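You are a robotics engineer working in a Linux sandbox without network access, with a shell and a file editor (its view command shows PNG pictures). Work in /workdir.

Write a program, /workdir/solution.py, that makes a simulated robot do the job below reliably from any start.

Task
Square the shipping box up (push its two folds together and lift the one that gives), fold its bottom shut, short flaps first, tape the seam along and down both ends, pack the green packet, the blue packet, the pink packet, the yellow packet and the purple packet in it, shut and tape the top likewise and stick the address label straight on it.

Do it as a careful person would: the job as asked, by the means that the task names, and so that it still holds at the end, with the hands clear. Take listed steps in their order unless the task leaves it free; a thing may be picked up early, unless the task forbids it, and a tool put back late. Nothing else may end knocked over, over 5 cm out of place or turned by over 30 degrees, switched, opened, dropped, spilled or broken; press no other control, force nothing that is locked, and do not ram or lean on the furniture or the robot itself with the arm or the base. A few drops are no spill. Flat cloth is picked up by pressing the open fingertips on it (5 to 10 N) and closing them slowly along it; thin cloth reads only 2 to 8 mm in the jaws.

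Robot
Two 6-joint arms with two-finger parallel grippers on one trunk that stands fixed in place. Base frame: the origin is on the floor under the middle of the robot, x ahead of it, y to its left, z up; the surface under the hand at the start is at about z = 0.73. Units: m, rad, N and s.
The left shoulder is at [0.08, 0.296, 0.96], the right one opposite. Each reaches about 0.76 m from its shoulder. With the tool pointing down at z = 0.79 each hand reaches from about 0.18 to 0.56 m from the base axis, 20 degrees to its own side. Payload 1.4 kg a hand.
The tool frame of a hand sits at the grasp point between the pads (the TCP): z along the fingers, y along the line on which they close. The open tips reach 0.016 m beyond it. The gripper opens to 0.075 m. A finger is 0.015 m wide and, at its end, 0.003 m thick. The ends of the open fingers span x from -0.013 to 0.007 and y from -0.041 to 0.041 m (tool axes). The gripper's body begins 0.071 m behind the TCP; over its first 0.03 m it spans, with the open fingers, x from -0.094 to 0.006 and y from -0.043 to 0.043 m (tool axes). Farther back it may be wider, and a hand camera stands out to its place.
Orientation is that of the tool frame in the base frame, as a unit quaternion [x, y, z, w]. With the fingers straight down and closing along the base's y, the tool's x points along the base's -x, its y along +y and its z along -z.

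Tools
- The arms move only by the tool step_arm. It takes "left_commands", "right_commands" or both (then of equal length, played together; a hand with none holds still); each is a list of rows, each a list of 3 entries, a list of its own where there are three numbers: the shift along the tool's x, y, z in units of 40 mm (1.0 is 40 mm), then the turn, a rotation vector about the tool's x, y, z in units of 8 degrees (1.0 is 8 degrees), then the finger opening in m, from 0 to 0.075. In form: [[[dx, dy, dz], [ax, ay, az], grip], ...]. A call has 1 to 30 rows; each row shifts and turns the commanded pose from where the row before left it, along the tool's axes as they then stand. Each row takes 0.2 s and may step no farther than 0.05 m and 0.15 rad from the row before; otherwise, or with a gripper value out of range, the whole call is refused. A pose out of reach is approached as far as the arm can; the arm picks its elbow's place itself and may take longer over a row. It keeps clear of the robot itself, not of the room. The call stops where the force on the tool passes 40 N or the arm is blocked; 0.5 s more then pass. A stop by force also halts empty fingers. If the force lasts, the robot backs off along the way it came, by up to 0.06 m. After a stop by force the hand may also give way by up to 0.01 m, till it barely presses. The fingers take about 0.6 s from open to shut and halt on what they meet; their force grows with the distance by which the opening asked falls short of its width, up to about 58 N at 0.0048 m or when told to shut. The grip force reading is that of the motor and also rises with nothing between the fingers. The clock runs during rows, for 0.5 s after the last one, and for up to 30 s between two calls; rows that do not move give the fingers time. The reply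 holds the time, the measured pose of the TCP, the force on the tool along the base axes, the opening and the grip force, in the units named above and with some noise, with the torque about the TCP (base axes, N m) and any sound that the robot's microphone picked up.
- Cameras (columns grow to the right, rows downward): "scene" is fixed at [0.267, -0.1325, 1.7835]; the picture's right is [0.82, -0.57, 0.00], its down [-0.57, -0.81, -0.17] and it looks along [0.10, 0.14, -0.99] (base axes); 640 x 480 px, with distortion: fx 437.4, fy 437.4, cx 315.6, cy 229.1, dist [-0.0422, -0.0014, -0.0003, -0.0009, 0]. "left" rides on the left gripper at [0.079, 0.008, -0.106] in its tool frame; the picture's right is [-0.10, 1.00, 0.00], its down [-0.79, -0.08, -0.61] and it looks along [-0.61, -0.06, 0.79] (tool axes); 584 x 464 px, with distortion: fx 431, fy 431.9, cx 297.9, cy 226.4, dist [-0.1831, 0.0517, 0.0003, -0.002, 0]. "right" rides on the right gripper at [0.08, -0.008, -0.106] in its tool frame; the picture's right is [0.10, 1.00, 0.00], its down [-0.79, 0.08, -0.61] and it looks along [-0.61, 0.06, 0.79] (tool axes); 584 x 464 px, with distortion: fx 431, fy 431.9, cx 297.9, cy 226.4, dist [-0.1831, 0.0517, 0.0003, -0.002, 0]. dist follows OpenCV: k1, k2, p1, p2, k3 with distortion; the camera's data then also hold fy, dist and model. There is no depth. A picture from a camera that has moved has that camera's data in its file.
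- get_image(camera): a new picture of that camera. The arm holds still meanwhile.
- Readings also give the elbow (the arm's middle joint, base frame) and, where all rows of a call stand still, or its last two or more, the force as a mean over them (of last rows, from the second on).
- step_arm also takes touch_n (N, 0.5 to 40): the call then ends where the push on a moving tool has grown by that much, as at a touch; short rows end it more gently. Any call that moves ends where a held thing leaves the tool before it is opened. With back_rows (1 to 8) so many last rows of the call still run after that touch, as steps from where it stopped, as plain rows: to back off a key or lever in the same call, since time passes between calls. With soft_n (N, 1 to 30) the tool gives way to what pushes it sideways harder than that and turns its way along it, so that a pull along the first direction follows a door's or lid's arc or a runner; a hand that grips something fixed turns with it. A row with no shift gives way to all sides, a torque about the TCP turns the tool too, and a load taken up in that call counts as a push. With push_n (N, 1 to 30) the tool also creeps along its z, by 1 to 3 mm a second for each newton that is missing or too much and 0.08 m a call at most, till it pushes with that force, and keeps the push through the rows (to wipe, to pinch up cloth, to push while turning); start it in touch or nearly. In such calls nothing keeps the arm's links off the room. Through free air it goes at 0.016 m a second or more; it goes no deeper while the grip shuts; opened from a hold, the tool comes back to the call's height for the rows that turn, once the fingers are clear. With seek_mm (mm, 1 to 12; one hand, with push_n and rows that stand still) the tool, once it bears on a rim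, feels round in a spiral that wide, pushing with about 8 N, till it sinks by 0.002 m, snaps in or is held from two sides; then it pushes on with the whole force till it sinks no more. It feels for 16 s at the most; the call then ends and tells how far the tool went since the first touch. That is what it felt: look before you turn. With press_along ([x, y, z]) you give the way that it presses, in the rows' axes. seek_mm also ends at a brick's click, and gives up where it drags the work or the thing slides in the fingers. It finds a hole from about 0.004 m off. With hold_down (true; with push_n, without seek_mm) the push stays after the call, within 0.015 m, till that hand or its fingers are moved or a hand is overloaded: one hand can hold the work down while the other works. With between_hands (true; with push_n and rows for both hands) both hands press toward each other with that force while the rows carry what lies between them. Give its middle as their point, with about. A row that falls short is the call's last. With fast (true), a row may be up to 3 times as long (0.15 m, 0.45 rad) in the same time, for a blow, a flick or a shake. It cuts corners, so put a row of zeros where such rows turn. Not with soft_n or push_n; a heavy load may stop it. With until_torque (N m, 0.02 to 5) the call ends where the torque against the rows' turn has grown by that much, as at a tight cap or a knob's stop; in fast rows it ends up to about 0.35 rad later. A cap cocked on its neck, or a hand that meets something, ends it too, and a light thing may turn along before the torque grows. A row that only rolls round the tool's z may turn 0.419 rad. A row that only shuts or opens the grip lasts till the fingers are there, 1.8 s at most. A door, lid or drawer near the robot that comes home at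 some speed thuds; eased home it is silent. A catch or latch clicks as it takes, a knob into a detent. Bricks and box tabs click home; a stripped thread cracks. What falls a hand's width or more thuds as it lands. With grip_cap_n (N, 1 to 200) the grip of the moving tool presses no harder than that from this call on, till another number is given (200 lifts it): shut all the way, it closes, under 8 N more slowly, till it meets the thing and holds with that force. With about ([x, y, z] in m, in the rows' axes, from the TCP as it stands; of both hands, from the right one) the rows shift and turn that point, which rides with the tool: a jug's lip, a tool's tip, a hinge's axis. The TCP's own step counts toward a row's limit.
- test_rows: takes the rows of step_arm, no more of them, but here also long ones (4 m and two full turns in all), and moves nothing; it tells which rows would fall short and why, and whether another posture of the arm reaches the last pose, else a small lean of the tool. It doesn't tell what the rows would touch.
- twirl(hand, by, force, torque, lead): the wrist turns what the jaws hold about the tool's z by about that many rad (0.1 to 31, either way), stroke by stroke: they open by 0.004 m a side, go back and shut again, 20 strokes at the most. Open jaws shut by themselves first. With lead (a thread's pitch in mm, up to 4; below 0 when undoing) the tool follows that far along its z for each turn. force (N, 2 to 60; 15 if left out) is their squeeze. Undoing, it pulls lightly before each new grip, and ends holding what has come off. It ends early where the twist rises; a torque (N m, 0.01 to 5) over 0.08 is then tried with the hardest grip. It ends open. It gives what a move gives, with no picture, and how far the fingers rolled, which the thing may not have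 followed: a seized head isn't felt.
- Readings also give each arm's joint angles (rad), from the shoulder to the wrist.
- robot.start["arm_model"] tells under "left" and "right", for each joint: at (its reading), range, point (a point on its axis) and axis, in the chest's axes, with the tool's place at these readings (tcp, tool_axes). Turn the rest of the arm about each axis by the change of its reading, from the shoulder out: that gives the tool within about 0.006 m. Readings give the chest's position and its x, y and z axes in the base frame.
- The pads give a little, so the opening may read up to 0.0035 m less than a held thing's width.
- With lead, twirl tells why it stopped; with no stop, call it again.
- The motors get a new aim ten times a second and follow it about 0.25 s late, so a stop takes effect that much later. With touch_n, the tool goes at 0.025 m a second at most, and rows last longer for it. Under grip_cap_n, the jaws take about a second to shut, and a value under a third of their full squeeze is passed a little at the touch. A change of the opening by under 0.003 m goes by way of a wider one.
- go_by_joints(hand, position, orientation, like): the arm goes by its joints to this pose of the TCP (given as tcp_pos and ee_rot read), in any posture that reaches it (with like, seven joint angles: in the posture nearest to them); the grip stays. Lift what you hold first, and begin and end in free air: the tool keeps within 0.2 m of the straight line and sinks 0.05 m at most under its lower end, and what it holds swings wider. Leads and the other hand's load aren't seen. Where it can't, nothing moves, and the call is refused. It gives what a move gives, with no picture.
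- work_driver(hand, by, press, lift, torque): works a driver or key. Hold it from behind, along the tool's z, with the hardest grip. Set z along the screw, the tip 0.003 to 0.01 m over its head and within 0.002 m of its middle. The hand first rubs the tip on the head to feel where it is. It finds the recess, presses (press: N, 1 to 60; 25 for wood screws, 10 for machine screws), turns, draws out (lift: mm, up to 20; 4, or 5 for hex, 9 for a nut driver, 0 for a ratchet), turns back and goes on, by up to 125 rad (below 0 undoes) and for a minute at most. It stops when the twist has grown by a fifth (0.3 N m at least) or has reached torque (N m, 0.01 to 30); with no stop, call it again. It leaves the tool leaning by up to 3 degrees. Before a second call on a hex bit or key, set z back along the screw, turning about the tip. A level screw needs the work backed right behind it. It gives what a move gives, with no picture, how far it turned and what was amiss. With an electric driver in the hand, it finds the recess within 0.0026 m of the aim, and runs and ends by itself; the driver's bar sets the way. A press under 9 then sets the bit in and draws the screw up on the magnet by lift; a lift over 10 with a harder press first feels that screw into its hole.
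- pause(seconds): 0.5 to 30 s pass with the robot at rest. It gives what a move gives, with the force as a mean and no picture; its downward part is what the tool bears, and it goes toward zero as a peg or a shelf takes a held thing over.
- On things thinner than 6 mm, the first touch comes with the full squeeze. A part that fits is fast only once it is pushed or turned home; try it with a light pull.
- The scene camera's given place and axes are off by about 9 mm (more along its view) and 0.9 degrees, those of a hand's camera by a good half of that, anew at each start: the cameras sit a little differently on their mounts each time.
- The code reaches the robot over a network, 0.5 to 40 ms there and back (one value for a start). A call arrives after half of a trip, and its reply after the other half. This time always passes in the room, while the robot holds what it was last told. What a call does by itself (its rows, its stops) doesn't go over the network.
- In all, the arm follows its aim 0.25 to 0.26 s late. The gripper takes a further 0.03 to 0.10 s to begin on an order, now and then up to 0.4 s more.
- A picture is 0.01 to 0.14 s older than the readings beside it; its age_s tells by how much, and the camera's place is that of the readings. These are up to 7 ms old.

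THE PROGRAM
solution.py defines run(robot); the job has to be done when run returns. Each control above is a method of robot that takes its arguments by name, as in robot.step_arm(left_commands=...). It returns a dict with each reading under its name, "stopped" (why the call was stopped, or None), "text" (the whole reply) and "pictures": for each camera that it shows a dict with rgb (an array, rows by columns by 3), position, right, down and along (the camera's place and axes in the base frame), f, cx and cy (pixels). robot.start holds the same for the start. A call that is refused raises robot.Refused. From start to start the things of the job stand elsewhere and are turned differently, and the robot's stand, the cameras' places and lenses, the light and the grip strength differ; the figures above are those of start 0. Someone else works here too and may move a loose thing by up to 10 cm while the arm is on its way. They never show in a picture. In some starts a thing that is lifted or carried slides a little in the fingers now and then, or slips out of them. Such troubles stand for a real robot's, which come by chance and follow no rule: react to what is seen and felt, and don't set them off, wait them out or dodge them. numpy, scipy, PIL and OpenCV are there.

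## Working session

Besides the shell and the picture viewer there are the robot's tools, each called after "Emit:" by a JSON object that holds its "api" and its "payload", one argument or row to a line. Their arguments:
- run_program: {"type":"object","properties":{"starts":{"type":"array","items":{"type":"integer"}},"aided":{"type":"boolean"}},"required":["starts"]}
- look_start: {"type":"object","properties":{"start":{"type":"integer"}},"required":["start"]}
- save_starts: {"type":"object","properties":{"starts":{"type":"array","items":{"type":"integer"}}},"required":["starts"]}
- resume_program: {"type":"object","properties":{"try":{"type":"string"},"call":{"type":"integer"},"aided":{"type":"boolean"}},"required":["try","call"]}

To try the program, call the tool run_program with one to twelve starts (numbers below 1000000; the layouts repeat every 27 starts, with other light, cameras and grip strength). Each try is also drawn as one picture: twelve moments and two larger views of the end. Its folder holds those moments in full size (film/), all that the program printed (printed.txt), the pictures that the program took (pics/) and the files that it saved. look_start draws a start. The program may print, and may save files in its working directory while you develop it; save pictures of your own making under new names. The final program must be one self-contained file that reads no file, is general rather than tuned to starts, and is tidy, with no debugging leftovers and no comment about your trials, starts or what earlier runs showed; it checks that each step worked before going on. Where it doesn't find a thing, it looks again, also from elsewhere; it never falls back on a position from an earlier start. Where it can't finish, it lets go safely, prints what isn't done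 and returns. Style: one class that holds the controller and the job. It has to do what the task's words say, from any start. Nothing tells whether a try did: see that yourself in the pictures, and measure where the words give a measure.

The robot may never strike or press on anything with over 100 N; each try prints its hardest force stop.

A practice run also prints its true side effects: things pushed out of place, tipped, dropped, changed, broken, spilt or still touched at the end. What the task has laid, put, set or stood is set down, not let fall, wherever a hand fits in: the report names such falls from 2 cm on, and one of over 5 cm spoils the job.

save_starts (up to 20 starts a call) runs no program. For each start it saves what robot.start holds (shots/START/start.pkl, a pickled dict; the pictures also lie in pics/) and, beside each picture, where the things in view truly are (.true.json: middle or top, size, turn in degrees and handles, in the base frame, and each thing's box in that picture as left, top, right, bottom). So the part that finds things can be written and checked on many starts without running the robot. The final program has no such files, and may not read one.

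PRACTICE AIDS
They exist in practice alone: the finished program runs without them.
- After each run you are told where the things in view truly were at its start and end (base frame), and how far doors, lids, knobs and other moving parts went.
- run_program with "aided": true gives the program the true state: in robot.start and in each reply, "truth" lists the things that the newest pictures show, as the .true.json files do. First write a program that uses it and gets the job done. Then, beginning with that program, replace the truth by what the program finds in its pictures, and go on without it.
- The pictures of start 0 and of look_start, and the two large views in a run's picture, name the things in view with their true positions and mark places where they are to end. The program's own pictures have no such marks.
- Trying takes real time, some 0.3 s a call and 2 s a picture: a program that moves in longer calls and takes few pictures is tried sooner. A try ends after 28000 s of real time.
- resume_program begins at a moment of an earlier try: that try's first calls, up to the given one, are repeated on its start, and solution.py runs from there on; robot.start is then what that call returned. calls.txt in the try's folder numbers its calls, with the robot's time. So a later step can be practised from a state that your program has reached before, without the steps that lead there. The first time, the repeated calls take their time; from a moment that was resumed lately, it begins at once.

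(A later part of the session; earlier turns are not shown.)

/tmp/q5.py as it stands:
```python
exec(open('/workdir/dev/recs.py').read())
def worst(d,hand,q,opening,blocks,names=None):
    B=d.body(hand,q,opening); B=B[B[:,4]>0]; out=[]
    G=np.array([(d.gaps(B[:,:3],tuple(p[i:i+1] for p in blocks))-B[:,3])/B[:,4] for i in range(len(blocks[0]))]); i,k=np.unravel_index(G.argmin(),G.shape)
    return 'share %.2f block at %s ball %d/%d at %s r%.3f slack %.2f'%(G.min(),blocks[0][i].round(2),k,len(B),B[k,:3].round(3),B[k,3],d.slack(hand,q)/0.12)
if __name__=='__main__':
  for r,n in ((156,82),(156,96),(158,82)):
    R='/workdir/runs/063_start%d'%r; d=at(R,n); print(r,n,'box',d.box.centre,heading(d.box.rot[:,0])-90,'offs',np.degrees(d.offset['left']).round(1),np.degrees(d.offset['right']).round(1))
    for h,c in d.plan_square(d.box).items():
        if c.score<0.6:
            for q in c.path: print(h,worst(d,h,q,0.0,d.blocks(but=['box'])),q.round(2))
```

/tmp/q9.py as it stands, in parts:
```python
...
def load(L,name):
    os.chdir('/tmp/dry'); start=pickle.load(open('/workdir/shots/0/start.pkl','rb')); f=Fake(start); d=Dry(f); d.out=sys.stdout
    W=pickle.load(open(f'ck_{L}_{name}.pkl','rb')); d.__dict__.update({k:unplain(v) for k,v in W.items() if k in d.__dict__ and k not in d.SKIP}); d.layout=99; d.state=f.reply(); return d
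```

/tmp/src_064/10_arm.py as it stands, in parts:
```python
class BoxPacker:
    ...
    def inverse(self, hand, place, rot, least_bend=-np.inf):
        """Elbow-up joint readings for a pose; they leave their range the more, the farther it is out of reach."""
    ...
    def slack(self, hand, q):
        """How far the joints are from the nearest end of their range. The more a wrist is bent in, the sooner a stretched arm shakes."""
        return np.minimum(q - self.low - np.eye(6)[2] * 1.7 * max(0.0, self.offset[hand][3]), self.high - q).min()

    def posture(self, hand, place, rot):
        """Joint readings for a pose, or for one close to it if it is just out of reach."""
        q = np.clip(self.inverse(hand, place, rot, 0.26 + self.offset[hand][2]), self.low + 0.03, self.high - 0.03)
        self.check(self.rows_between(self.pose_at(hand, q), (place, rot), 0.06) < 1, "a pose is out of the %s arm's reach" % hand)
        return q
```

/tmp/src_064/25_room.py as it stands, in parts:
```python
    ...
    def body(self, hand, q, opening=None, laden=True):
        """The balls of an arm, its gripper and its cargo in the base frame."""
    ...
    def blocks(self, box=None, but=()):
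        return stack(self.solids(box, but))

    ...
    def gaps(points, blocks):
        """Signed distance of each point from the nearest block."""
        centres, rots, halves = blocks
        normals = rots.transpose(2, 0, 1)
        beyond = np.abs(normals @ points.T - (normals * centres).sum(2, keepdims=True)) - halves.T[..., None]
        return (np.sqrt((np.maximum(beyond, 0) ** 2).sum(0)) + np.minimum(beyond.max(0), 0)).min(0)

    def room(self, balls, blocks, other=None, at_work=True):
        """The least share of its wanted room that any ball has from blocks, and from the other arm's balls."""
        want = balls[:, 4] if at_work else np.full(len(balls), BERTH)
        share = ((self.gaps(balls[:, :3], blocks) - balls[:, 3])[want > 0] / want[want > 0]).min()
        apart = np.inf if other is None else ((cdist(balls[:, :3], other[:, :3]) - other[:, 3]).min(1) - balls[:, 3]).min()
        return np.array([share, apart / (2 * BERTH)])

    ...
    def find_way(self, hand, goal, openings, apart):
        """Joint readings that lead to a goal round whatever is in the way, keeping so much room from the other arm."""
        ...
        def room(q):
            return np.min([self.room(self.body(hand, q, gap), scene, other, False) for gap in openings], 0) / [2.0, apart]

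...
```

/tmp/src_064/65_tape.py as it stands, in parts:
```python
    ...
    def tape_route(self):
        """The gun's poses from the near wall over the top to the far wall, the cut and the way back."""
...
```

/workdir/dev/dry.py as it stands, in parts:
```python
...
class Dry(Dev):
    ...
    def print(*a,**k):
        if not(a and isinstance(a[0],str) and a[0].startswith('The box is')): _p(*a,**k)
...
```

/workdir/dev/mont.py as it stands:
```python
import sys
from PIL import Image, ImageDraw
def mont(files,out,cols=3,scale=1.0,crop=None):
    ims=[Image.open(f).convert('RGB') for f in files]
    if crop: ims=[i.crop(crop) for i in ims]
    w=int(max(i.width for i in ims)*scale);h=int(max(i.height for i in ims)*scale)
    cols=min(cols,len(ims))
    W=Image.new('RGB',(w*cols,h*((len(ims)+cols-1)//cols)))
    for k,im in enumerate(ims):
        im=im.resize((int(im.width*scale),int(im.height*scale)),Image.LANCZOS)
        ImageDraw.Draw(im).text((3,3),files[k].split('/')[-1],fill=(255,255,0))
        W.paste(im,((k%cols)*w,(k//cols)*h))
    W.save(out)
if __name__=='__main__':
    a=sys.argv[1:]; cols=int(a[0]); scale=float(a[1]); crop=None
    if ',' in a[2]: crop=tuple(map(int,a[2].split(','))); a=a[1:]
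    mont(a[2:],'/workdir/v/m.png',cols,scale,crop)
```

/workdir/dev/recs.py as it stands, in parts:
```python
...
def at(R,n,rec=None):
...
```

```bash
cd /workdir && cat > /tmp/r1.py <<'E'
exec(open('/tmp/q5.py').read().split("if __name__")[0])
import time
R='/workdir/runs/064_start156'; d=at(R,451)
print(d.holding,d.hold_down is not None, d.veer)
route=d.tape_route(); q=d.posture('left',*route[0][:2]); print(q.round(2), d.goal['left'].round(2))
B=d.body('left',q,0.022); other=d.body('right',d.goal['right'])
print('room',d.room(B,d.blocks(),other,False), d.room(B,d.blocks(),other,True))
def worst2(hand,q,op):
    B=d.body(hand,q,op); blocks=d.blocks()
    G=np.array([(d.gaps(B[:,:3],tuple(p[i:i+1] for p in blocks))-B[:,3]) for i in range(len(blocks[0]))])
    for i in np.argsort(G.min(1))[:4]:
        k=G[i].argmin(); print('   gap %.0f block'%(G[i,k]*1000),blocks[0][i].round(2),blocks[2][i].round(3),'ball',k,len(B),B[k,:3].round(3))
    D=cdist(B[:,:3],other[:,:3])-other[:,3]-B[:,3:4]; print('   other',D.min())
worst2('left',q,0.022)
for up in (0.02,0.05,0.1,0.15):
    qq=d.inverse('left',route[0].place+Z*up,route[0].rot); print(up,qq.round(2),d.slack('left',qq)); worst2('left',qq,0.022)
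t=time.time()
try: print(d.find_way('left',q,{0.022},1.8))
except Exception as e: print(e)
print(time.time()-t)
E
python3 /tmp/r1.py; awk -F'[# ]' '$2>=545 && $2<=590' runs/064_start156/log.txt | cut -c1-240 | grep -v " see " | head -70
```

```text
{'left': 'gun', 'right': None} True 0
[ 0.86 -0.71  2.51 -0.16  1.45  0.05] [-1.09  0.95  1.11  0.97  1.4   1.86]
room [0.985 1.024] [0.985 1.024]
   gap 16 block [0.06 0.3  0.94] [0.042 0.042 0.06 ] ball 197 217 [0.012 0.35  1.055]
   gap 55 block [0.38 0.19 0.83] [0.117 0.043 0.002] ball 193 217 [0.278 0.076 0.893]
   gap 56 block [0.43 0.12 0.83] [0.117 0.043 0.002] ball 192 217 [0.299 0.047 0.894]
   gap 56 block [0.34 0.11 0.83] [0.082 0.043 0.002] ball 193 217 [0.278 0.076 0.893]
   other 0.0327524659389385
0.02 [ 0.86 -0.71  2.43 -0.09  1.45  0.05] 0.6278538231395938
   gap 16 block [0.06 0.3  0.94] [0.042 0.042 0.06 ] ball 197 217 [0.012 0.349 1.055]
   gap 73 block [0.38 0.19 0.83] [0.117 0.043 0.002] ball 193 217 [0.278 0.076 0.913]
   gap 74 block [0.43 0.12 0.83] [0.117 0.043 0.002] ball 192 217 [0.299 0.047 0.914]
   gap 74 block [0.34 0.11 0.83] [0.082 0.043 0.002] ball 193 217 [0.278 0.076 0.913]
   other 0.026453682318627054
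0.05 [ 0.86 -0.69  2.3   0.02  1.45  0.05] 0.7543399176545602
   gap 18 block [0.06 0.3  0.94] [0.042 0.042 0.06 ] ball 197 217 [0.013 0.348 1.057]
   gap 101 block [0.38 0.19 0.83] [0.117 0.043 0.002] ball 193 217 [0.277 0.076 0.942]
   gap 102 block [0.43 0.12 0.83] [0.117 0.043 0.002] ball 193 217 [0.277 0.076 0.942]
   gap 103 block [0.06 0.   0.85] [0.115 0.41  0.04 ] ball 175 217 [0.251 0.07  0.954]
   other 0.019723582717157996
0.1 [ 0.85 -0.63  2.07  0.19  1.45  0.05] 0.9063913507627916
   gap 22 block [0.06 0.3  0.94] [0.042 0.042 0.06 ] ball 197 217 [0.017 0.343 1.062]
   gap 117 block [-0.03  0.77  0.5 ] [0.2  0.3  0.47] ball 197 217 [0.017 0.343 1.062]
   gap 132 block [0.06 0.   0.85] [0.115 0.41  0.04 ] ball 197 217 [0.017 0.343 1.062]
   gap 149 block [0.38 0.19 0.83] [0.117 0.043 0.002] ball 193 217 [0.277 0.077 0.992]
   other 0.010065807516831685
0.15 [ 0.85 -0.55  1.83  0.35  1.44  0.05] 0.9900459982793337
   gap 28 block [0.06 0.3  0.94] [0.042 0.042 0.06 ] ball 197 217 [0.023 0.336 1.068]
   gap 126 block [-0.03  0.77  0.5 ] [0.2  0.3  0.47] ball 197 217 [0.023 0.336 1.068]
   gap 138 block [0.06 0.   0.85] [0.115 0.41  0.04 ] ball 197 217 [0.023 0.336 1.068]
   gap 155 block [-0.02  0.    1.3 ] [0.04 0.04 0.45] ball 208 217 [0.166 0.17  1.304]
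   other 0.009279334086146583
no free way for the left arm
14.270376205444336
#546   take_gun 1524.1 |l [0.347 0.708 0.751] e[-1. -4. -4.] 1.0d F[-0.  0.  1.] g49.8/0  
#546       T box [0.426 0.151 0.782] d[ 2.  1. -0.] rot[0. 0. 0.] skew 89 92 91 90 80
#547   take_gun 1525.9 |l [0.348 0.711 0.752] e[ 1. -1. -3.] 0.4d F[-1. -0.  1.] g21.7/52  
#547       T box [0.426 0.151 0.782] d[ 2.  1. -0.] rot[0. 0. 0.] skew 89 92 91 90 80
#548   take_gun 1527.6 |l [0.351 0.708 0.806] e[ 2. -4. -5.] 0.7d F[-1.  0.  2.] g21.7/52  
#548       T box [0.426 0.151 0.782] d[ 2.  1. -0.] rot[0. 0. 0.] skew 89 92 91 90 80 gun slip [-8. -3. -1.]
#549   travel 1547.6 |l [0.378 0.14  1.064] e[ 2. -2.  2.] 1.2d F[-1.  1. -0.] g21.7/52  
#550   travel 1550.5 |l [0.281 0.035 1.087] e[ 1. -1.  8.] 1.4d F[-1.  2. -0.] g21.7/52  
#552 SIGHT shift 3.2 turned 0.2 true piv -0.8 roller off [-3. -1. -3.]
#553   start_tape 1554.5 |l [0.279 0.033 1.007] e[-1. -1.  1.] 0.2d F[-1.  2.  1.] g21.7/52  
#553       T box [0.426 0.15  0.782] d[ 2.  1. -0.] rot[ 0. -0.  0.] skew 89 92 91 90 80 gun slip [-3. -2. -0.]
#554   start_tape 1559.3 |l [0.297 0.044 1.014] e[5. 2. 3.] 2.3d F[ 4.  3. -0.] g21.7/52  heard: rip, rip
#554       T box [0.433 0.149 0.782] d[9. 0. 0.] rot[ 0. -0. -2.] skew 89 91 91 90 80 gun slip [-2.  3. -1.]
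#555   start_tape 1562.0 |l [0.314 0.054 1.047] e[ -9. -10.   5.] 3.7d F[ 0.  5. -0.] g21.7/52  
#555       T box [0.433 0.149 0.782] d[9. 0. 0.] rot[ 0. -0. -2.] skew 89 91 91 90 80 gun slip [-4.  2. -1.]
#556   start_tape 1563.8 |l [0.308 0.063 1.008] e[-14.  -2. -32.] 8.2d F[ 1.  3. -2.] g21.7/52  
#556       T box [0.433 0.149 0.782] d[9. 0. 0.] rot[ 0. -0. -2.] skew 89 91 91 90 80 gun slip [-3.  1. -1.]
#556 SETBACK the roller didn't get onto the box tape_seam < seal
#556 RECOVER True True
#557   recover 1565.4 |l [0.305 0.062 1.   ] e[-3. -1. -9.] 1.6d F[-1.  3.  1.] g21.7/52  
#557       T box [0.433 0.149 0.782] d[9. 0. 0.] rot[ 0. -0. -2.] skew 89 91 91 90 80 gun slip [-4. -2. -0.]
#558   back_off 1566.7 |l [0.297 0.078 1.034] e[ 1. -3.  5.] 1.6d F[-3.  5.  1.] g21.7/52  
#558       T box [0.433 0.149 0.782] d[9. 0. 0.] rot[ 0. -0. -2.] skew 89 91 91 90 80 gun slip [-3.  0. -1.]
#559   travel 1580.3 |l [0.443 0.618 0.923] e[ 1. -0. -0.] 0.4d F[-0.  0.  1.] g21.7/52  heard: snap
#560   travel 1582.0 |l [0.35  0.712 0.82 ] e[-0. -0.  0.] 0.3d F[-0.  0.  0.] g21.7/52  
#561   lay_gun 1583.6 |l [0.349 0.711 0.764] e[-1. -1. -1.] 0.3d F[0. 0. 0.] g21.7/52  
#561       T box [0.433 0.149 0.782] d[9. 0. 0.] rot[ 0. -0. -2.] skew 89 91 90 90 80 gun slip [-4. -4. -2.]
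#562   lay_gun 1585.2 |l [0.351 0.711 0.753] e[ 1. -0.  6.] 0.6d F[ 0.  0. -2.] g21.7/52  
#562       T box [0.433 0.149 0.782] d[9. 0. 0.] rot[ 0. -0. -2.] skew 89 91 90 90 80 gun slip [-5. -4. -3.]
#563   lay_gun 1586.1 |l [0.35  0.711 0.751] e[-0. -1.  3.] 0.5d F[-0. -0. -1.] g21.7/52  
#563       T box [0.433 0.149 0.782] d[9. 0. 0.] rot[ 0. -0. -2.] skew 89 91 90 90 80
#564   lay_gun 1587.7 |l [0.349 0.702 0.751] e[ -2. -10.   3.] 2.2d F[ 1.  1. -2.] g49.5/0  
#564       T box [0.433 0.149 0.782] d[9. 0. 0.] rot[ 0. -0. -2.] skew 89 91 90 90 80
#565   lay_gun 1589.2 |l [0.353 0.71  0.814] e[ 3. -2. -5.] 0.5d F[-1.  0.  2.] g49.8/0  
#565       T box [0.433 0.149 0.782] d[9. 0. 0.] rot[ 0. -0. -2.] skew 89 91 90 90 80
#566   travel 1594.1 |l [0.245 0.402 1.063] e[-2. -2. -2.] 0.4d F[-0.  0.  1.] g49.8/0  
#567   travel 1597.0 |l [0.318 0.227 1.061] e[ 1. -0. -1.] 0.5d F[0. 0. 1.] g49.8/0  
#570 VEER 3 room 1.23
#570 APPROACH take_gun gun left 1.50 
#571   travel 1602.2 |l [0.352 0.712 0.823] e[ 3.  0. -2.] 0.4d F[-1. -0.  2.] g49.8/0  
#575   take_gun 1605.8 |l [0.349 0.711 0.752] e[ 1. -1. -3.] 0.3d F[-0.  0.  1.] g49.8/0  
#575       T box [0.433 0.149 0.782] d[3. 2. 0.] rot[ 0. -0.  0.] skew 89 90 90 90 80
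#576   take_gun 1607.5 |l [0.35  0.711 0.751] e[ 2. -0. -3.] 0.2d F[-1. -0.  1.] g21.8/52  
#576       T box [0.433 0.149 0.782] d[3. 2. 0.] rot[ 0. -0.  0.] skew 89 90 90 90 80
#577   take_gun 1609.3 |l [0.354 0.707 0.806] e[ 4. -4. -5.] 0.9d F[-1.  1.  2.] g21.8/52  
#577       T box [0.433 0.149 0.782] d[3. 2. 0.] rot[ 0. -0.  0.] skew 89 90 90 90 80 gun slip [-7. -3. -2.]
#578   travel 1624.8 |l [0.337 0.113 1.055] e[ 1. -2.  3.] 1.0d F[-1.  2.  1.] g21.8/52  
#579   travel 1627.0 |l [0.284 0.038 1.083] e[ 2. -1.  5.] 1.4d F[-2.  2. -0.] g21.8/52  
#581 SIGHT shift 6.7 turned 1.7 true piv -1.9 roller off [-3. -2. -5.]
#582   start_tape 1630.8 |l [0.284 0.036 1.006] e[ 1. -2. -1.] 0.3d F[-5.  7.  1.] g21.8/52  
#582       T box [0.433 0.149 0.782] d[3. 2. 0.] rot[ 0. -0.  0.] skew 89 90 90 90 80 gun slip [-4. -2. -1.]
#583   start_tape 1635.6 |l [0.298 0.047 1.016] e[3. 1. 5.] 1.5d F[ 8. -2. -1.] g21.8/53  heard: rip, rip
#583       T box [0.433 0.149 0.782] d[3. 2. 0.] rot[ 0. -0.  0.] skew 89 90 90 90 80 gun slip [-3.  3. -1.]
#584   start_tape 1638.5 |l [0.314 0.056 1.043] e[-8. -8.  0.] 3.6d F[ 2.  2. -0.] g21.8/52  
#584       T box [0.433 0.149 0.782] d[3. 2. 0.] rot[ 0. -0.  0.] skew 89 90 90 90 80 gun slip [-3.  1. -1.]
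#585   start_tape 1640.2 |l [0.308 0.066 0.994] e[-14.   1. -47.] 10.3d F[-2.  6.  1.] g21.8/52  
#585       T box [0.433 0.149 0.782] d[3. 2. 0.] rot[ 0. -0.  0.] skew 89 90 90 90 80 gun slip [-4.  0. -1.]
#585 SETBACK the roller didn't get onto the box tape_seam < seal
#585 RECOVER True True
#586   recover 1641.8 |l [0.306 0.063 0.991] e[-1. -3. -3.] 0.8d F[-3.  5.  2.] g21.8/52  heard: snap
#586       T box [0.433 0.149 0.782] d[3. 2. 0.] rot[ 0. -0.  0.] skew 89 90 90 90 80 gun slip [-4. -2. -0.]
#587   back_off 1643.2 |l [0.297 0.08  1.018] e[ 1. -3.  3.] 1.2d F[-2.  4. -0.] g21.8/52  
#587       T box [0.433 0.149 0.782] d[3. 2. 0.] rot[ 0. -0.  0.] skew 89 90 90 90 80 gun slip [-4.  1. -1.]
#588   travel 1657.9 |l [0.444 0.622 0.933] e[ 1. -2.  1.] 0.7d F[-1. -0.  1.] g21.8/52  
#588 END t=1658 cpu=781
```

```bash
cd /workdir && grep -E "SETBACK|STEP|DRAG|SPOT|PLACE" runs/064_start172/log.txt | cut -c1-200 | tail -32; grep -E "SETBACK|STEP|DRAG|SPOT|PLACE" runs/064_start186/log.txt | cut -c1-200 | tail -42
```

```text
#377 PLACE pink left held 0 0.93 [ -1.059  -7.654  -0.106  -0.      0.003  -5.806 -25.825  -0.241  -0.003  -0.024]
#377 PLACE pink right held 0 0.24 [  5.321  -9.597  -2.747   0.      0.013  14.596 -33.105  -6.471  -0.036   0.018]
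#377 DRAGGED False pink [ 0.759 -0.126] [ 0.759 -0.126]
#385 DRAGGED False pink [ 0.759 -0.126] [ 0.759 -0.126]
#395 SETBACK the pink packet is out of reach draw_past_box < choose_pick < pack
#399 PLACE pink left held 0 0.90 [ -1.342   5.512  -0.304  -0.      0.008 -16.902  22.532  -1.041   0.053   0.001]
#399 PLACE pink right held 0 0.24 [  5.48  -13.199  -1.451  -0.003   0.006  45.155 -30.376  -2.35   -0.025  -0.027]
#399 DRAGGED False pink [ 0.759 -0.126] [ 0.759 -0.126]
#407 DRAGGED False pink [ 0.759 -0.126] [ 0.759 -0.126]
#417 SETBACK the pink packet is out of reach draw_past_box < choose_pick < pack
#421 PLACE pink left held 0 0.88 [  0.084   5.316   0.367   0.      0.006 -20.756  32.735  -5.714   0.015  -0.029]
#421 PLACE pink right held 0 0.11 [  5.544 -13.258  -1.184  -0.003   0.002  18.397 -40.     -6.318  -0.031  -0.018]
#421 DRAGGED False pink [ 0.759 -0.126] [ 0.759 -0.126]
#429 DRAGGED False pink [ 0.759 -0.126] [ 0.759 -0.126]
#439 SETBACK the pink packet is out of reach draw_past_box < choose_pick < pack
#443 PLACE pink left held 0 0.93 [ -0.11   -8.126  -0.305  -0.      0.001 -37.091 -22.711  -1.725  -0.01   -0.012]
#443 PLACE pink right held 0 0.02 [ 6.509 -9.874 -0.701 -0.     0.002 41.799 21.51   2.718 -0.032  0.019]
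#443 DRAGGED False pink [ 0.759 -0.126] [ 0.759 -0.126]
#453 DRAGGED False pink [ 0.759 -0.126] [ 0.759 -0.126]
#463 SETBACK the pink packet is out of reach draw_past_box < choose_pick < pack
#467 PLACE pink left held 0 0.90 [ 0.948  8.691  1.059 -0.002  0.004 46.176 -7.653  0.069 -0.016  0.001]
#467 PLACE pink right held 0 -0.03 [  7.246 -12.374  -2.138   0.001   0.008  47.83  -18.035   3.801  -0.029  -0.027]
#467 DRAGGED False pink [ 0.759 -0.126] [ 0.759 -0.126]
#475 DRAGGED False pink [ 0.759 -0.126] [ 0.759 -0.126]
#485 SETBACK the pink packet is out of reach draw_past_box < choose_pick < pack
#489 PLACE pink left held 0 0.93 [  0.907  -7.158  -0.663   0.      0.003 -15.783 -23.624  -0.247   0.001   0.003]
#489 PLACE pink right held 0 -0.04 [  7.635 -13.643  -4.643  -0.      0.008  46.162  29.522   6.253  -0.037   0.003]
#489 DRAGGED False pink [ 0.759 -0.126] [ 0.759 -0.126]
#499 DRAGGED False pink [ 0.759 -0.126] [ 0.759 -0.126]
#509 SETBACK the pink packet is out of reach draw_past_box < choose_pick < pack
#512 STEP 8 putting the gun back t=1535 cpu=746
#529 STEP 9 clearing the hands t=1567 cpu=756
#344 PLACE pink left held 2 0.85 [ -0.971  -6.559  -0.775  -0.      0.013   3.785 -23.005  -4.851  -0.053  -0.014]
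#372 STEP 8 packing the yellow packet t=993 cpu=339
#373 PLACE yellow left held 0 0.38 [-10.492  -1.094   0.118  -0.001   0.014  38.232   1.007   5.483  -0.042   0.033]
#373 PLACE yellow right held 0 0.34 [-9.052  4.968  1.246 -0.002  0.013 -2.148 22.29   0.961 -0.016  0.011]
#373 PLACE yellow left held 48 -0.17 [ -4.138   0.899   0.277   0.006   0.014  14.475 -12.923  -7.285   0.      0.027]
#383 DRAGGED True yellow [0.673 0.108] [0.589 0.177]
#383 PLACE yellow left held -6 0.38 [-10.238  -0.532   0.079  -0.002   0.014   6.362 -25.441  -3.956  -0.032   0.025]
#412 STEP 9 packing the purple packet t=1100 cpu=386
#413 PLACE purple left held 0 -0.80 [  9.357  10.027  -0.024   0.008   0.      3.398 -13.895   6.037   0.023  -0.04 ]
#413 PLACE purple right held 0 0.39 [-12.651  -2.449  -0.048  -0.002   0.014   0.62  -40.     -4.78   -0.047  -0.029]
#413 PLACE purple right held 44 -0.09 [ -6.681   1.273  -0.157  -0.005   0.014   3.412 -35.825   0.729  -0.057  -0.01 ]
#423 DRAGGED True purple [ 0.38  -0.097] [ 0.352 -0.105]
#423 PLACE purple right held 26 0.11 [ -7.853   0.571  -0.235   0.001   0.013  -0.917 -38.318   2.269  -0.024  -0.034]
#423 DRAGGED False purple [ 0.352 -0.105] [ 0.352 -0.105]
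#423 PLACE purple right held 4 0.38 [-14.152   0.601  -0.185  -0.006   0.012 -14.262 -10.571  -0.402  -0.037  -0.036]
#423 SETBACK no free way for the right arm find_way < travel < approach < approach < grasp < fetch < pack
#437 PLACE purple left held 0 -0.93 [34.056  5.397 -0.234 -0.001  0.003 29.586  7.531 -0.154  0.06  -0.038]
#437 PLACE purple right held 0 0.36 [-14.484   2.347   0.43   -0.006   0.012 -39.111  -2.278  -9.763  -0.012  -0.037]
#437 PLACE purple right held 31 0.06 [-10.071   2.269  -0.006  -0.007   0.014 -20.73  -12.908  -0.842  -0.002  -0.015]
#437 DRAGGED False purple [ 0.352 -0.105] [ 0.352 -0.105]
#457 DRAGGED True purple [ 0.352 -0.105] [ 0.38  -0.105]
#466 DRAGGED True purple [ 0.38  -0.105] [ 0.351 -0.102]
#475 DRAGGED True purple [ 0.351 -0.102] [ 0.38  -0.104]
#484 DRAGGED True purple [ 0.38  -0.104] [0.468 0.034]
#512 DRAGGED True purple [0.468 0.034] [0.496 0.049]
#512 DRAGGED False purple [0.496 0.049] [0.496 0.049]
#531 DRAGGED True purple [0.496 0.049] [0.484 0.022]
#540 DRAGGED True purple [0.484 0.022] [0.502 0.045]
#540 DRAGGED False purple [0.502 0.045] [0.502 0.045]
#559 DRAGGED False purple [0.502 0.045] [0.502 0.045]
#570 DRAGGED False purple [0.502 0.045] [0.502 0.045]
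#584 SETBACK the purple packet is out of reach draw_past_box < choose_pick < pack
#599 PLACE purple left held 0 -0.77 [12.344 -0.42  -0.071  0.004  0.003 25.383 -9.81  -7.814  0.01  -0.038]
#599 PLACE purple right held 0 0.40 [-14.267   0.41    0.021  -0.005   0.013   5.405 -37.713  -3.145  -0.025  -0.026]
#599 PLACE purple right held 21 0.15 [ -8.23    1.683   0.029   0.001   0.014 -17.787 -27.089  -6.822  -0.029  -0.019]
#599 DRAGGED False purple [0.502 0.045] [0.502 0.045]
#610 DRAGGED False purple [0.502 0.045] [0.502 0.045]
#624 SETBACK the purple packet is out of reach draw_past_box < choose_pick < pack
#634 PLACE purple left held 0 -0.83 [ 14.624  -0.093   0.12   -0.      0.01   42.19  -28.646   0.839  -0.06   -0.008]
#634 PLACE purple right held 0 0.36 [-14.106  -5.104   0.574  -0.005   0.014  -2.075 -38.967   3.724  -0.038  -0.031]
#634 PLACE purple right held 21 0.17 [ -8.482   1.75    0.131   0.      0.014   7.762 -12.42    5.654  -0.045  -0.006]
#634 DRAGGED False purple [0.502 0.045] [0.502 0.045]
```

```bash
cd /workdir && awk -F'[# ]' '$2>=511 && $2<=545' runs/064_start156/log.txt | cut -c1-220 | grep -v " see " | sed -n 12,75p; sed -n 95,168p src/55_flaps.py
```

```text
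#516   travel 1432.7 |l [0.347 0.713 0.826] e[0. 1. 4.] 0.4d F[ 1.  0. -1.] g22.1/52  
#517   lay_gun 1434.2 |l [0.346 0.712 0.768] e[-0. -1.  0.] 0.5d F[ 0.  0. -0.] g22.1/52  
#517       T  gun slip [-5. -5.  0.]
#518   lay_gun 1435.8 |l [0.347 0.713 0.753] e[0. 1. 4.] 0.2d F[ 0.  0. -1.] g22.1/52  
#518       T  gun slip [-4. -5. -1.]
#519   lay_gun 1436.7 |l [0.348 0.712 0.751] e[ 1. -1.  0.] 0.1d F[-0.  0. -0.] g22.1/52  
#520   lay_gun 1438.3 |l [0.345 0.703 0.752] e[ -2. -10.   1.] 2.2d F[ 1.  2. -2.] g49.6/0  
#521   lay_gun 1439.8 |l [0.348 0.711 0.815] e[ 1. -2. -5.] 0.5d F[-1.  0.  2.] g50.0/0  
#522   travel 1444.5 |l [0.248 0.403 1.064] e[ 1. -0. -1.] 0.2d F[-1. -0.  1.] g50.0/0  
#523       T box [0.41  0.151 0.782] d[ 1. -0.  0.] rot[ 0. -0. -0.] skew 89 89 90 53 43 bl[  6. -58.  13.] 0/3 pi[-5.  2. 10.] -1/3 ye[-2. 45. 46.] -89/0 pu[ -4. -38.  40.] -88/3
#523 SPOT bring_box 0.36 [ 0.415  0.16  36.722] room 1.02 {'right': 0.36, 'left': 0.85, 'hold': 1.0} 71.1s
#523 APPROACH carry_box box left 1.00 [-73.03 -17.1   18.54] right 0.92 [117.8   31.67  32.24]
#524   travel 1477.7 |l [0.331 0.252 0.786] e[-5. -4. -1.] 0.8d F[-0.  2.  1.] g0.0/40  
#525   travel 1483.2 |r [0.483 0.048 0.791] e[1. 0. 2.] 0.6d F[ 0.  1. -0.] g74.6/0  
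#527   carry_box 1486.4 |l [0.347 0.234 0.788] e[-4. -2.  0.] 0.7d F[ 4. -6. -0.] g0.0/40 |r [0.466 0.063 0.786] e[-0. -5. -3.] 0.7d F[-4.  7. -1.] g74.6/0  
#527       T box [0.413 0.15  0.782] d[ -2. -10.   0.] rot[ 0. -0. -1.] skew 89 89 90 53 43
#528   carry_box 1488.6 |l [0.355 0.241 0.788] e[-2. -3.  0.] 1.6d F[ 4. -4.  0.] g0.0/40 |r [0.473 0.069 0.785] e[ 1. -8. -4.] 1.0d F[-4.  9. -2.] g74.6/0  
#528       T box [0.42  0.156 0.782] d[ 5. -4.  0.] rot[ 0. -0. -1.] skew 89 89 90 53 43
#529   carry_box 1490.8 |l [0.343 0.263 0.787] e[ 1. -1.  0.] 0.5d F[-0.  2.  0.] g0.0/40 |r [0.488 0.055 0.793] e[ 0. -2.  4.] 0.5d F[ 1.  1. -1.] g74.6/0  
#529       T box [0.421 0.156 0.782] d[ 6. -4.  0.] rot[ 0. -0. -1.] skew 89 89 90 53 43
#530       T box [0.421 0.156 0.782] d[2. 1. 0.] rot[ 0. -0.  0.] skew 89 89 90 53 43 bl[  6. -58.  14.] 1/3 pi[-5.  1. 10.] -0/3 ye[-2. 45. 46.] -89/0 pu[ -4. -37.  40.] -88/3
#530 APPROACH fold_long box right 0.37 [ 0.05 50.25 42.04 56.28 23.96] left 0.85 [126.19 -40.    55.72  60.   -13.39  -5.28   3.95 -27.34]
#531   travel 1498.8 |r [0.487 0.13  0.906] e[2. 0. 1.] 0.2d F[ 0.  1. -0.] g0.1/40  
#532   travel 1502.2 |l [0.42  0.229 0.904] e[ 1. -3. -1.] 0.4d F[-1.  2.  0.] g0.0/40  
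#534   fold_long 1505.5 |l [0.426 0.215 0.879] e[ 1. -9. -5.] 0.9d F[-0.  0. -0.] g0.0/40 |r [0.434 0.165 0.879] e[-42.  23.  -9.] 7.3d F[-1. -1. -0.] g0.1/40  
#534       T box [0.421 0.156 0.782] d[2. 1. 0.] rot[ 0. -0.  0.] skew 89 89 90 60 61
#534     bend left 55
#534     bend right 68
#535   fold_long 1507.3 |l [0.434 0.209 0.842] e[-2. -2. -1.] 1.1d F[-1.  1. -7.] g0.0/39 |r [0.437 0.165 0.847] e[-27.   8.   1.] 5.6d F[ 3.  1. -8.] g0.1/40  
#535       T box [0.425 0.151 0.782] d[ 6. -5. -0.] rot[ 0. -0. -0.] skew 89 92 91 90 81
#535     bend left 88
#535     bend right 87
#536   fold_long 1510.5 |r [0.414 0.168 0.848] e[-24.   9.   2.] 4.8d F[  3.  -1. -10.] g54.5/0  
#536       T box [0.426 0.15  0.782] d[ 7. -5. -0.] rot[ 0. -0.  0.] skew 89 92 91 90 80
#537   back_off 1512.4 |l [0.424 0.224 0.867] e[-0. -2. -2.] 0.4d F[-2.  2.  1.] g0.0/40  
#537       T box [0.426 0.15  0.782] d[ 7. -5. -0.] rot[ 0. -0.  0.] skew 89 92 91 90 80
#538   travel 1514.9 |l [0.311 0.233 1.064] e[-1.  0.  2.] 0.5d F[ 1. -2. -2.] g0.0/40  
#541 VEER 0 room 1.18
#541 APPROACH take_gun gun left 1.50 
#542   travel 1520.3 |l [0.351 0.71  0.826] e[ 4. -2.  1.] 0.4d F[-1.  0.  1.] g49.8/0  
        self.move(0.07, **{hand: route[1:4] for hand, route in routes.items()})
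        if min(self.bend(hand, SHORT) for hand in HANDS) < 16:
            self.move(0.07, **{hand: route[1::-1] for hand, route in routes.items()})
            raise Setback("the short flaps jam")
        self.move(0.07, **{hand: route[4:] for hand, route in routes.items()})
        bends = [self.bend(hand, SHORT) for hand in HANDS]
        bent = OVERFOLD - 16 < min(bends) and max(bends) < OVERFOLD + 9
        if bent:
            self.state = self.robot.pause(seconds=hold)
            self.box, self.brushed = self.with_flaps(SHORT, 90)._replace(skew=90), False
        else:
            self.maybe = [self.with_flaps(SHORT, angle) for angle in (15, 30, 50, 70)]
        self.move(0.1, **{hand: [way._replace(push=np.zeros(3)) for way in route[-2:3:-1] + route[:1] * (hold > 10)]
                          for hand, route in routes.items()})
        self.check(bent, "the short flaps don't go down")
        self.take_stock()

    def astride(self, point, slant, pitch, push=np.zeros(3), opening=0.0, tilt=0.0):
        """The right hand with its right fingertip on a point and the other, raised by a tilt, toward the far side of the seam."""
        tool = self.seam()[1] @ about(Z, slant) @ about(X, tilt) @ about(Y, 90 + pitch)
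        return touch(point + tool[:, 1] * opening / 2, tool, opening, np.r_[push, cross(tool @ [0, -opening / 2, 0.015], push)])

    def plan_long(self):
        """Routes for both hands; the right one ends with its fingers spread on both flaps, clear of the tape's start.

        Fingertips stick on card, so the hand tilts to lift the one that travels as the fingers spread.
        """
        states, tracks = self.fold_tracks(LONG, (68, 90, 90, 90, 90))
        along = self.seam()[1][:, 0]
        shares = [state.flaps[self.upper_end(), LONG[0]] / 90 for state in states]
        openings, tilts = [0.0] * (len(states) - 2) + [SPREAD] * 2, [0] * (len(states) - 3) + [10, 10, 0]

        def route(shift, slant, pitch, first_slant, first_pitch):
            return [self.astride(point + along * shift, np.interp(share, [0, 1], [first_slant, slant]),
                                 np.interp(share, [0, 1], [first_pitch, pitch]), push * (1 + 0.015 * tilt), opening, tilt)
                    for (point, push), share, opening, tilt in zip(tracks["right"], shares, openings, tilts)]

        right = self.plan_beside(slice(6), route, [0.0, 42, 42, 55, 10], [0.09, 54, 75, 90, 25], [self.blocks(state) for state in states],
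                                 first=[0.05, 50, 62, 65, 18], tries=400, cost=np.array([1, 0.003, 0.008, 0, 0]))
        left = self.plan_fold("left", LONG, states, [(point + along * right.values[0], push) for point, push in tracks["left"]],
                              [self.body("right", q, opening) for q, opening in zip(right.path, openings)])
        return dict(right=right, left=left)

    def even_levers(self, choices):
        """Give both hands the same lever on the long flaps, or one flap folds alone. Fingertips bear with one of their corners."""
        states, levers = self.fold_tracks(LONG, (68, 90, 90, 90, 90))[0], {}
        flaps = {hand: [self.upper_flap(state, self.side_for(hand, LONG))[1] for state in states] for hand in HANDS}
        for hand in HANDS:
            _, up, outward = np.array([way.rot[:, 0] @ rot for way, rot in zip(choices[hand].route[2:5], flaps[hand][2:5])]).T
            levers[hand] = REACH[LONG[0]] - np.mean((0.003 + 0.01 * np.tanh(6 * outward)) * up)
        lever = min(levers["right"], 0.076)
        return [[way._replace(place=way.place + rot[:, 1] * (lever - levers[hand]) * (hand == "left" or k < 6),
                              push=way.push * (REACH[LONG[0]] / lever if k < 6 else 1))
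                 for k, (way, rot) in enumerate(zip(choices[hand].route, flaps[hand]))] for hand in HANDS]

    def fold_long(self, choices):
        """Fold both long flaps and leave the right hand holding them. They catch on short flaps that have sprung back."""
        self.approach("box", **choices)
        left, right = self.even_levers(choices)
        self.move(0.05, left=left[1:5], right=right[1:5])
        bends = [self.bend(hand, LONG) for hand in HANDS]
        if min(bends) < 25 or self.flap_angle(LONG) < 40 and min(np.linalg.norm(self.effort(hand)) for hand in HANDS) < 3:
            self.box = self.with_flaps(LONG, max(self.flap_angle(LONG), 0.6 * (max(bends) - 12)))
            self.box, self.brushed = self.with_flaps(SHORT, 80), True
            self.move(0.08, **{hand: choice.route[1::-1] if min(bends) < 25 else Way(self.pose(hand)[0] + Z * 0.06, self.pose(hand)[1])
                               for hand, choice in choices.items()})
            raise Setback("the long flaps catch on the short ones")
        self.box, self.springy = self.with_flaps([*SHORT, *LONG], 90), self.flap_angle(LONG) < 90
        self.move(0.06, left=left[5:7], right=right[5:7])
        self.check(min(self.bend(hand, LONG) for hand in HANDS) > 75, "the long flaps don't shut")
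        hold = self.bear_down("right", right[-1], HOLD_PRESS)
        self.move(0.06, right=[Way(*(a + (b - a) * share for a, b in zip(*right[7:9]))) for share in np.minimum(np.arange(8) / 5, 1)] + [hold])
        self.hold_down = hold
        self.back_off("left")
```

```bash
cd /workdir && grep -E "STEP|DRAG|SPOT|PLACE|SETB" runs/064_start172/log.txt | cut -c1-200 | sed -n 1,40p | grep -A22 "packing the pink"; python3 - <<'E'
import json
for L in (10,24):
    t=json.load(open([f for f in __import__('glob').glob('/workdir/shots/%d/**/*scene*.true.json'%L,recursive=True)][0]))
    for x in (t if isinstance(t,list) else t.get('things',t)): print(L,x if not isinstance(x,dict) else {k:v for k,v in x.items() if k in('name','middle','top','turn','size')})
E
ls runs/064_start172/film | tail -3; ls runs/064_start172/*scene*.png | tail -30 | head -3
```

```text
#290 STEP 7 packing the pink packet t=760 cpu=244
#291 PLACE pink left held 0 0.94 [ 0.816  6.142 -0.785  0.     0.006  3.402  6.684 -0.178  0.003 -0.004]
#291 PLACE pink right held 0 0.41 [  3.949 -10.534  -4.509  -0.001   0.008  41.091 -34.713   4.067  -0.038  -0.005]
#300 DRAGGED True pink [ 0.758 -0.171] [ 0.758 -0.172]
#300 DRAGGED False pink [ 0.758 -0.172] [ 0.758 -0.172]
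#318 DRAGGED True pink [ 0.758 -0.172] [ 0.758 -0.172]
#327 DRAGGED True pink [ 0.758 -0.172] [ 0.757 -0.169]
#336 DRAGGED True pink [ 0.757 -0.169] [ 0.757 -0.169]
#345 DRAGGED True pink [ 0.757 -0.169] [ 0.759 -0.126]
#355 DRAGGED False pink [ 0.759 -0.126] [ 0.759 -0.126]
#363 DRAGGED False pink [ 0.759 -0.126] [ 0.759 -0.126]
#373 SETBACK the pink packet is out of reach draw_past_box < choose_pick < pack
#377 PLACE pink left held 0 0.93 [ -1.059  -7.654  -0.106  -0.      0.003  -5.806 -25.825  -0.241  -0.003  -0.024]
#377 PLACE pink right held 0 0.24 [  5.321  -9.597  -2.747   0.      0.013  14.596 -33.105  -6.471  -0.036   0.018]
#377 DRAGGED False pink [ 0.759 -0.126] [ 0.759 -0.126]
10 {'name': 'shipping box', 'size': [0.24, 0.101, 0.004]}
10 {'name': 'green packet', 'size': [0.08, 0.05, 0.032]}
10 {'name': 'shipping box inside', 'top': [0.403, 0.153, 0.818], 'size': [0.228, 0.158]}
10 {'name': 'blue packet', 'size': [0.082, 0.052, 0.03]}
10 {'name': 'pink packet', 'size': [0.068, 0.044, 0.024]}
10 {'name': 'yellow packet', 'size': [0.075, 0.046, 0.028]}
10 {'name': 'purple packet', 'size': [0.074, 0.05, 0.024]}
10 {'name': 'address label', 'size': [0.076, 0.114, 0.0]}
10 {'name': 'shipping box left bottom flap'}
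10 {'name': 'shipping box front bottom flap'}
10 {'name': 'shipping box left wall'}
10 {'name': 'shipping box left top flap'}
10 {'name': 'shipping box front top flap'}
10 {'name': 'shipping box back bottom flap'}
10 {'name': 'shipping box back wall'}
10 {'name': 'shipping box right bottom flap'}
24 {'name': 'shipping box', 'size': [0.24, 0.101, 0.004]}
24 {'name': 'green packet', 'size': [0.08, 0.05, 0.032]}
24 {'name': 'shipping box inside', 'top': [0.377, 0.265, 0.818], 'size': [0.228, 0.158]}
24 {'name': 'blue packet', 'size': [0.082, 0.052, 0.03]}
24 {'name': 'pink packet', 'size': [0.068, 0.044, 0.024]}
24 {'name': 'yellow packet', 'size': [0.075, 0.046, 0.028]}
24 {'name': 'purple packet', 'size': [0.074, 0.05, 0.024]}
24 {'name': 'address label', 'size': [0.076, 0.114, 0.0]}
24 {'name': 'red rag'}
24 {'name': 'shipping box left bottom flap'}
24 {'name': 'shipping box front bottom flap'}
24 {'name': 'shipping box left wall'}
24 {'name': 'shipping box back bottom flap'}
24 {'name': 'shipping box left top flap'}
24 {'name': 'shipping box back wall'}
24 {'name': 'shipping box front top flap'}
09_1526s.png
10_1542s.png
11_1567s.png
runs/064_start172/v0421_scene.png
runs/064_start172/v0423_scene.png
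runs/064_start172/v0429_scene.png
```

```bash
cd /workdir && awk -F'[# ]' '$2>=291 && $2<=356' runs/064_start172/log.txt | cut -c1-200 | grep -E "drag|APPROACH|DRAGGED|T .*pi" | head -60; python3 dev/mont.py 2 1.0 runs/064_start172/v0421_scene.png $(ls runs/064_start186/v04[2-3]*_scene.png | head -1)
```

```text
#291 APPROACH drag pink right 0.04 [  0.    -0.   121.43   5.47  47.72  43.46]
#296   drag 796.2 |r [ 0.755 -0.177  0.767] e[ 0. -1.  2.] 0.5d F[-0.  0. -4.] g0.1/39  
#297   drag 798.7 |r [ 0.752 -0.177  0.776] e[ 13. -35. -14.] 5.5d F[-10.   2.   5.] g0.1/39  
#300 DRAGGED True pink [ 0.758 -0.171] [ 0.758 -0.172]
#300 DRAGGED False pink [ 0.758 -0.172] [ 0.758 -0.172]
#300 APPROACH steer box left 1.00 [0. 0.]
#308 APPROACH drag pink right 0.08 [-0.01  0.   75.41 38.58 61.03 47.12]
#313   drag 861.5 |r [ 0.743 -0.189  0.767] e[0. 0. 4.] 0.6d F[ 1.  0. -4.] g0.1/39  
#314   drag 864.0 |r [ 0.707 -0.194  0.789] e[ 3. -6.  0.] 1.7d F[-2.  1.  1.] g0.1/40  
#318 DRAGGED True pink [ 0.758 -0.172] [ 0.758 -0.172]
#318 APPROACH drag pink right 0.30 [-0.   -0.   94.58  0.89 43.72 43.57]
#323   drag 897.0 |r [ 0.747 -0.181  0.772] e[ 0. -1.  6.] 0.4d F[ 2.  1. -5.] g0.1/39  
#324   drag 899.5 |r [ 0.747 -0.155  0.772] e[  7. -14. -18.] 2.8d F[-11.  -1.   7.] g0.1/39  
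#327 DRAGGED True pink [ 0.758 -0.172] [ 0.757 -0.169]
#327 APPROACH drag pink right 0.06 [-0.02 -0.   69.99 36.67 60.85 52.02]
#332   drag 931.6 |r [ 0.748 -0.188  0.767] e[1. 0. 5.] 1.0d F[-0.  0. -4.] g0.1/39  
#333   drag 934.4 |r [ 0.71  -0.206  0.784] e[-0. -5. -5.] 1.6d F[-2.  0.  2.] g0.1/39  
#336 DRAGGED True pink [ 0.757 -0.169] [ 0.757 -0.169]
#336 APPROACH drag pink right 0.23 [-0.02  0.   78.98  8.66 42.62 43.39]
#341   drag 964.8 |r [ 0.74  -0.188  0.767] e[ 0. -1.  1.] 0.3d F[ 0.  0. -4.] g0.1/39  
#342   drag 968.8 |r [ 0.722 -0.072  0.788] e[ 3. -2. -2.] 1.5d F[-4. -1.  3.] g0.1/40  
#345 DRAGGED True pink [ 0.757 -0.169] [ 0.759 -0.126]
#345 APPROACH steer box left 1.00 [0. 0.]
#355 DRAGGED False pink [ 0.759 -0.126] [ 0.759 -0.126]
#355 APPROACH steer box left 1.00 [0. 0.]
```

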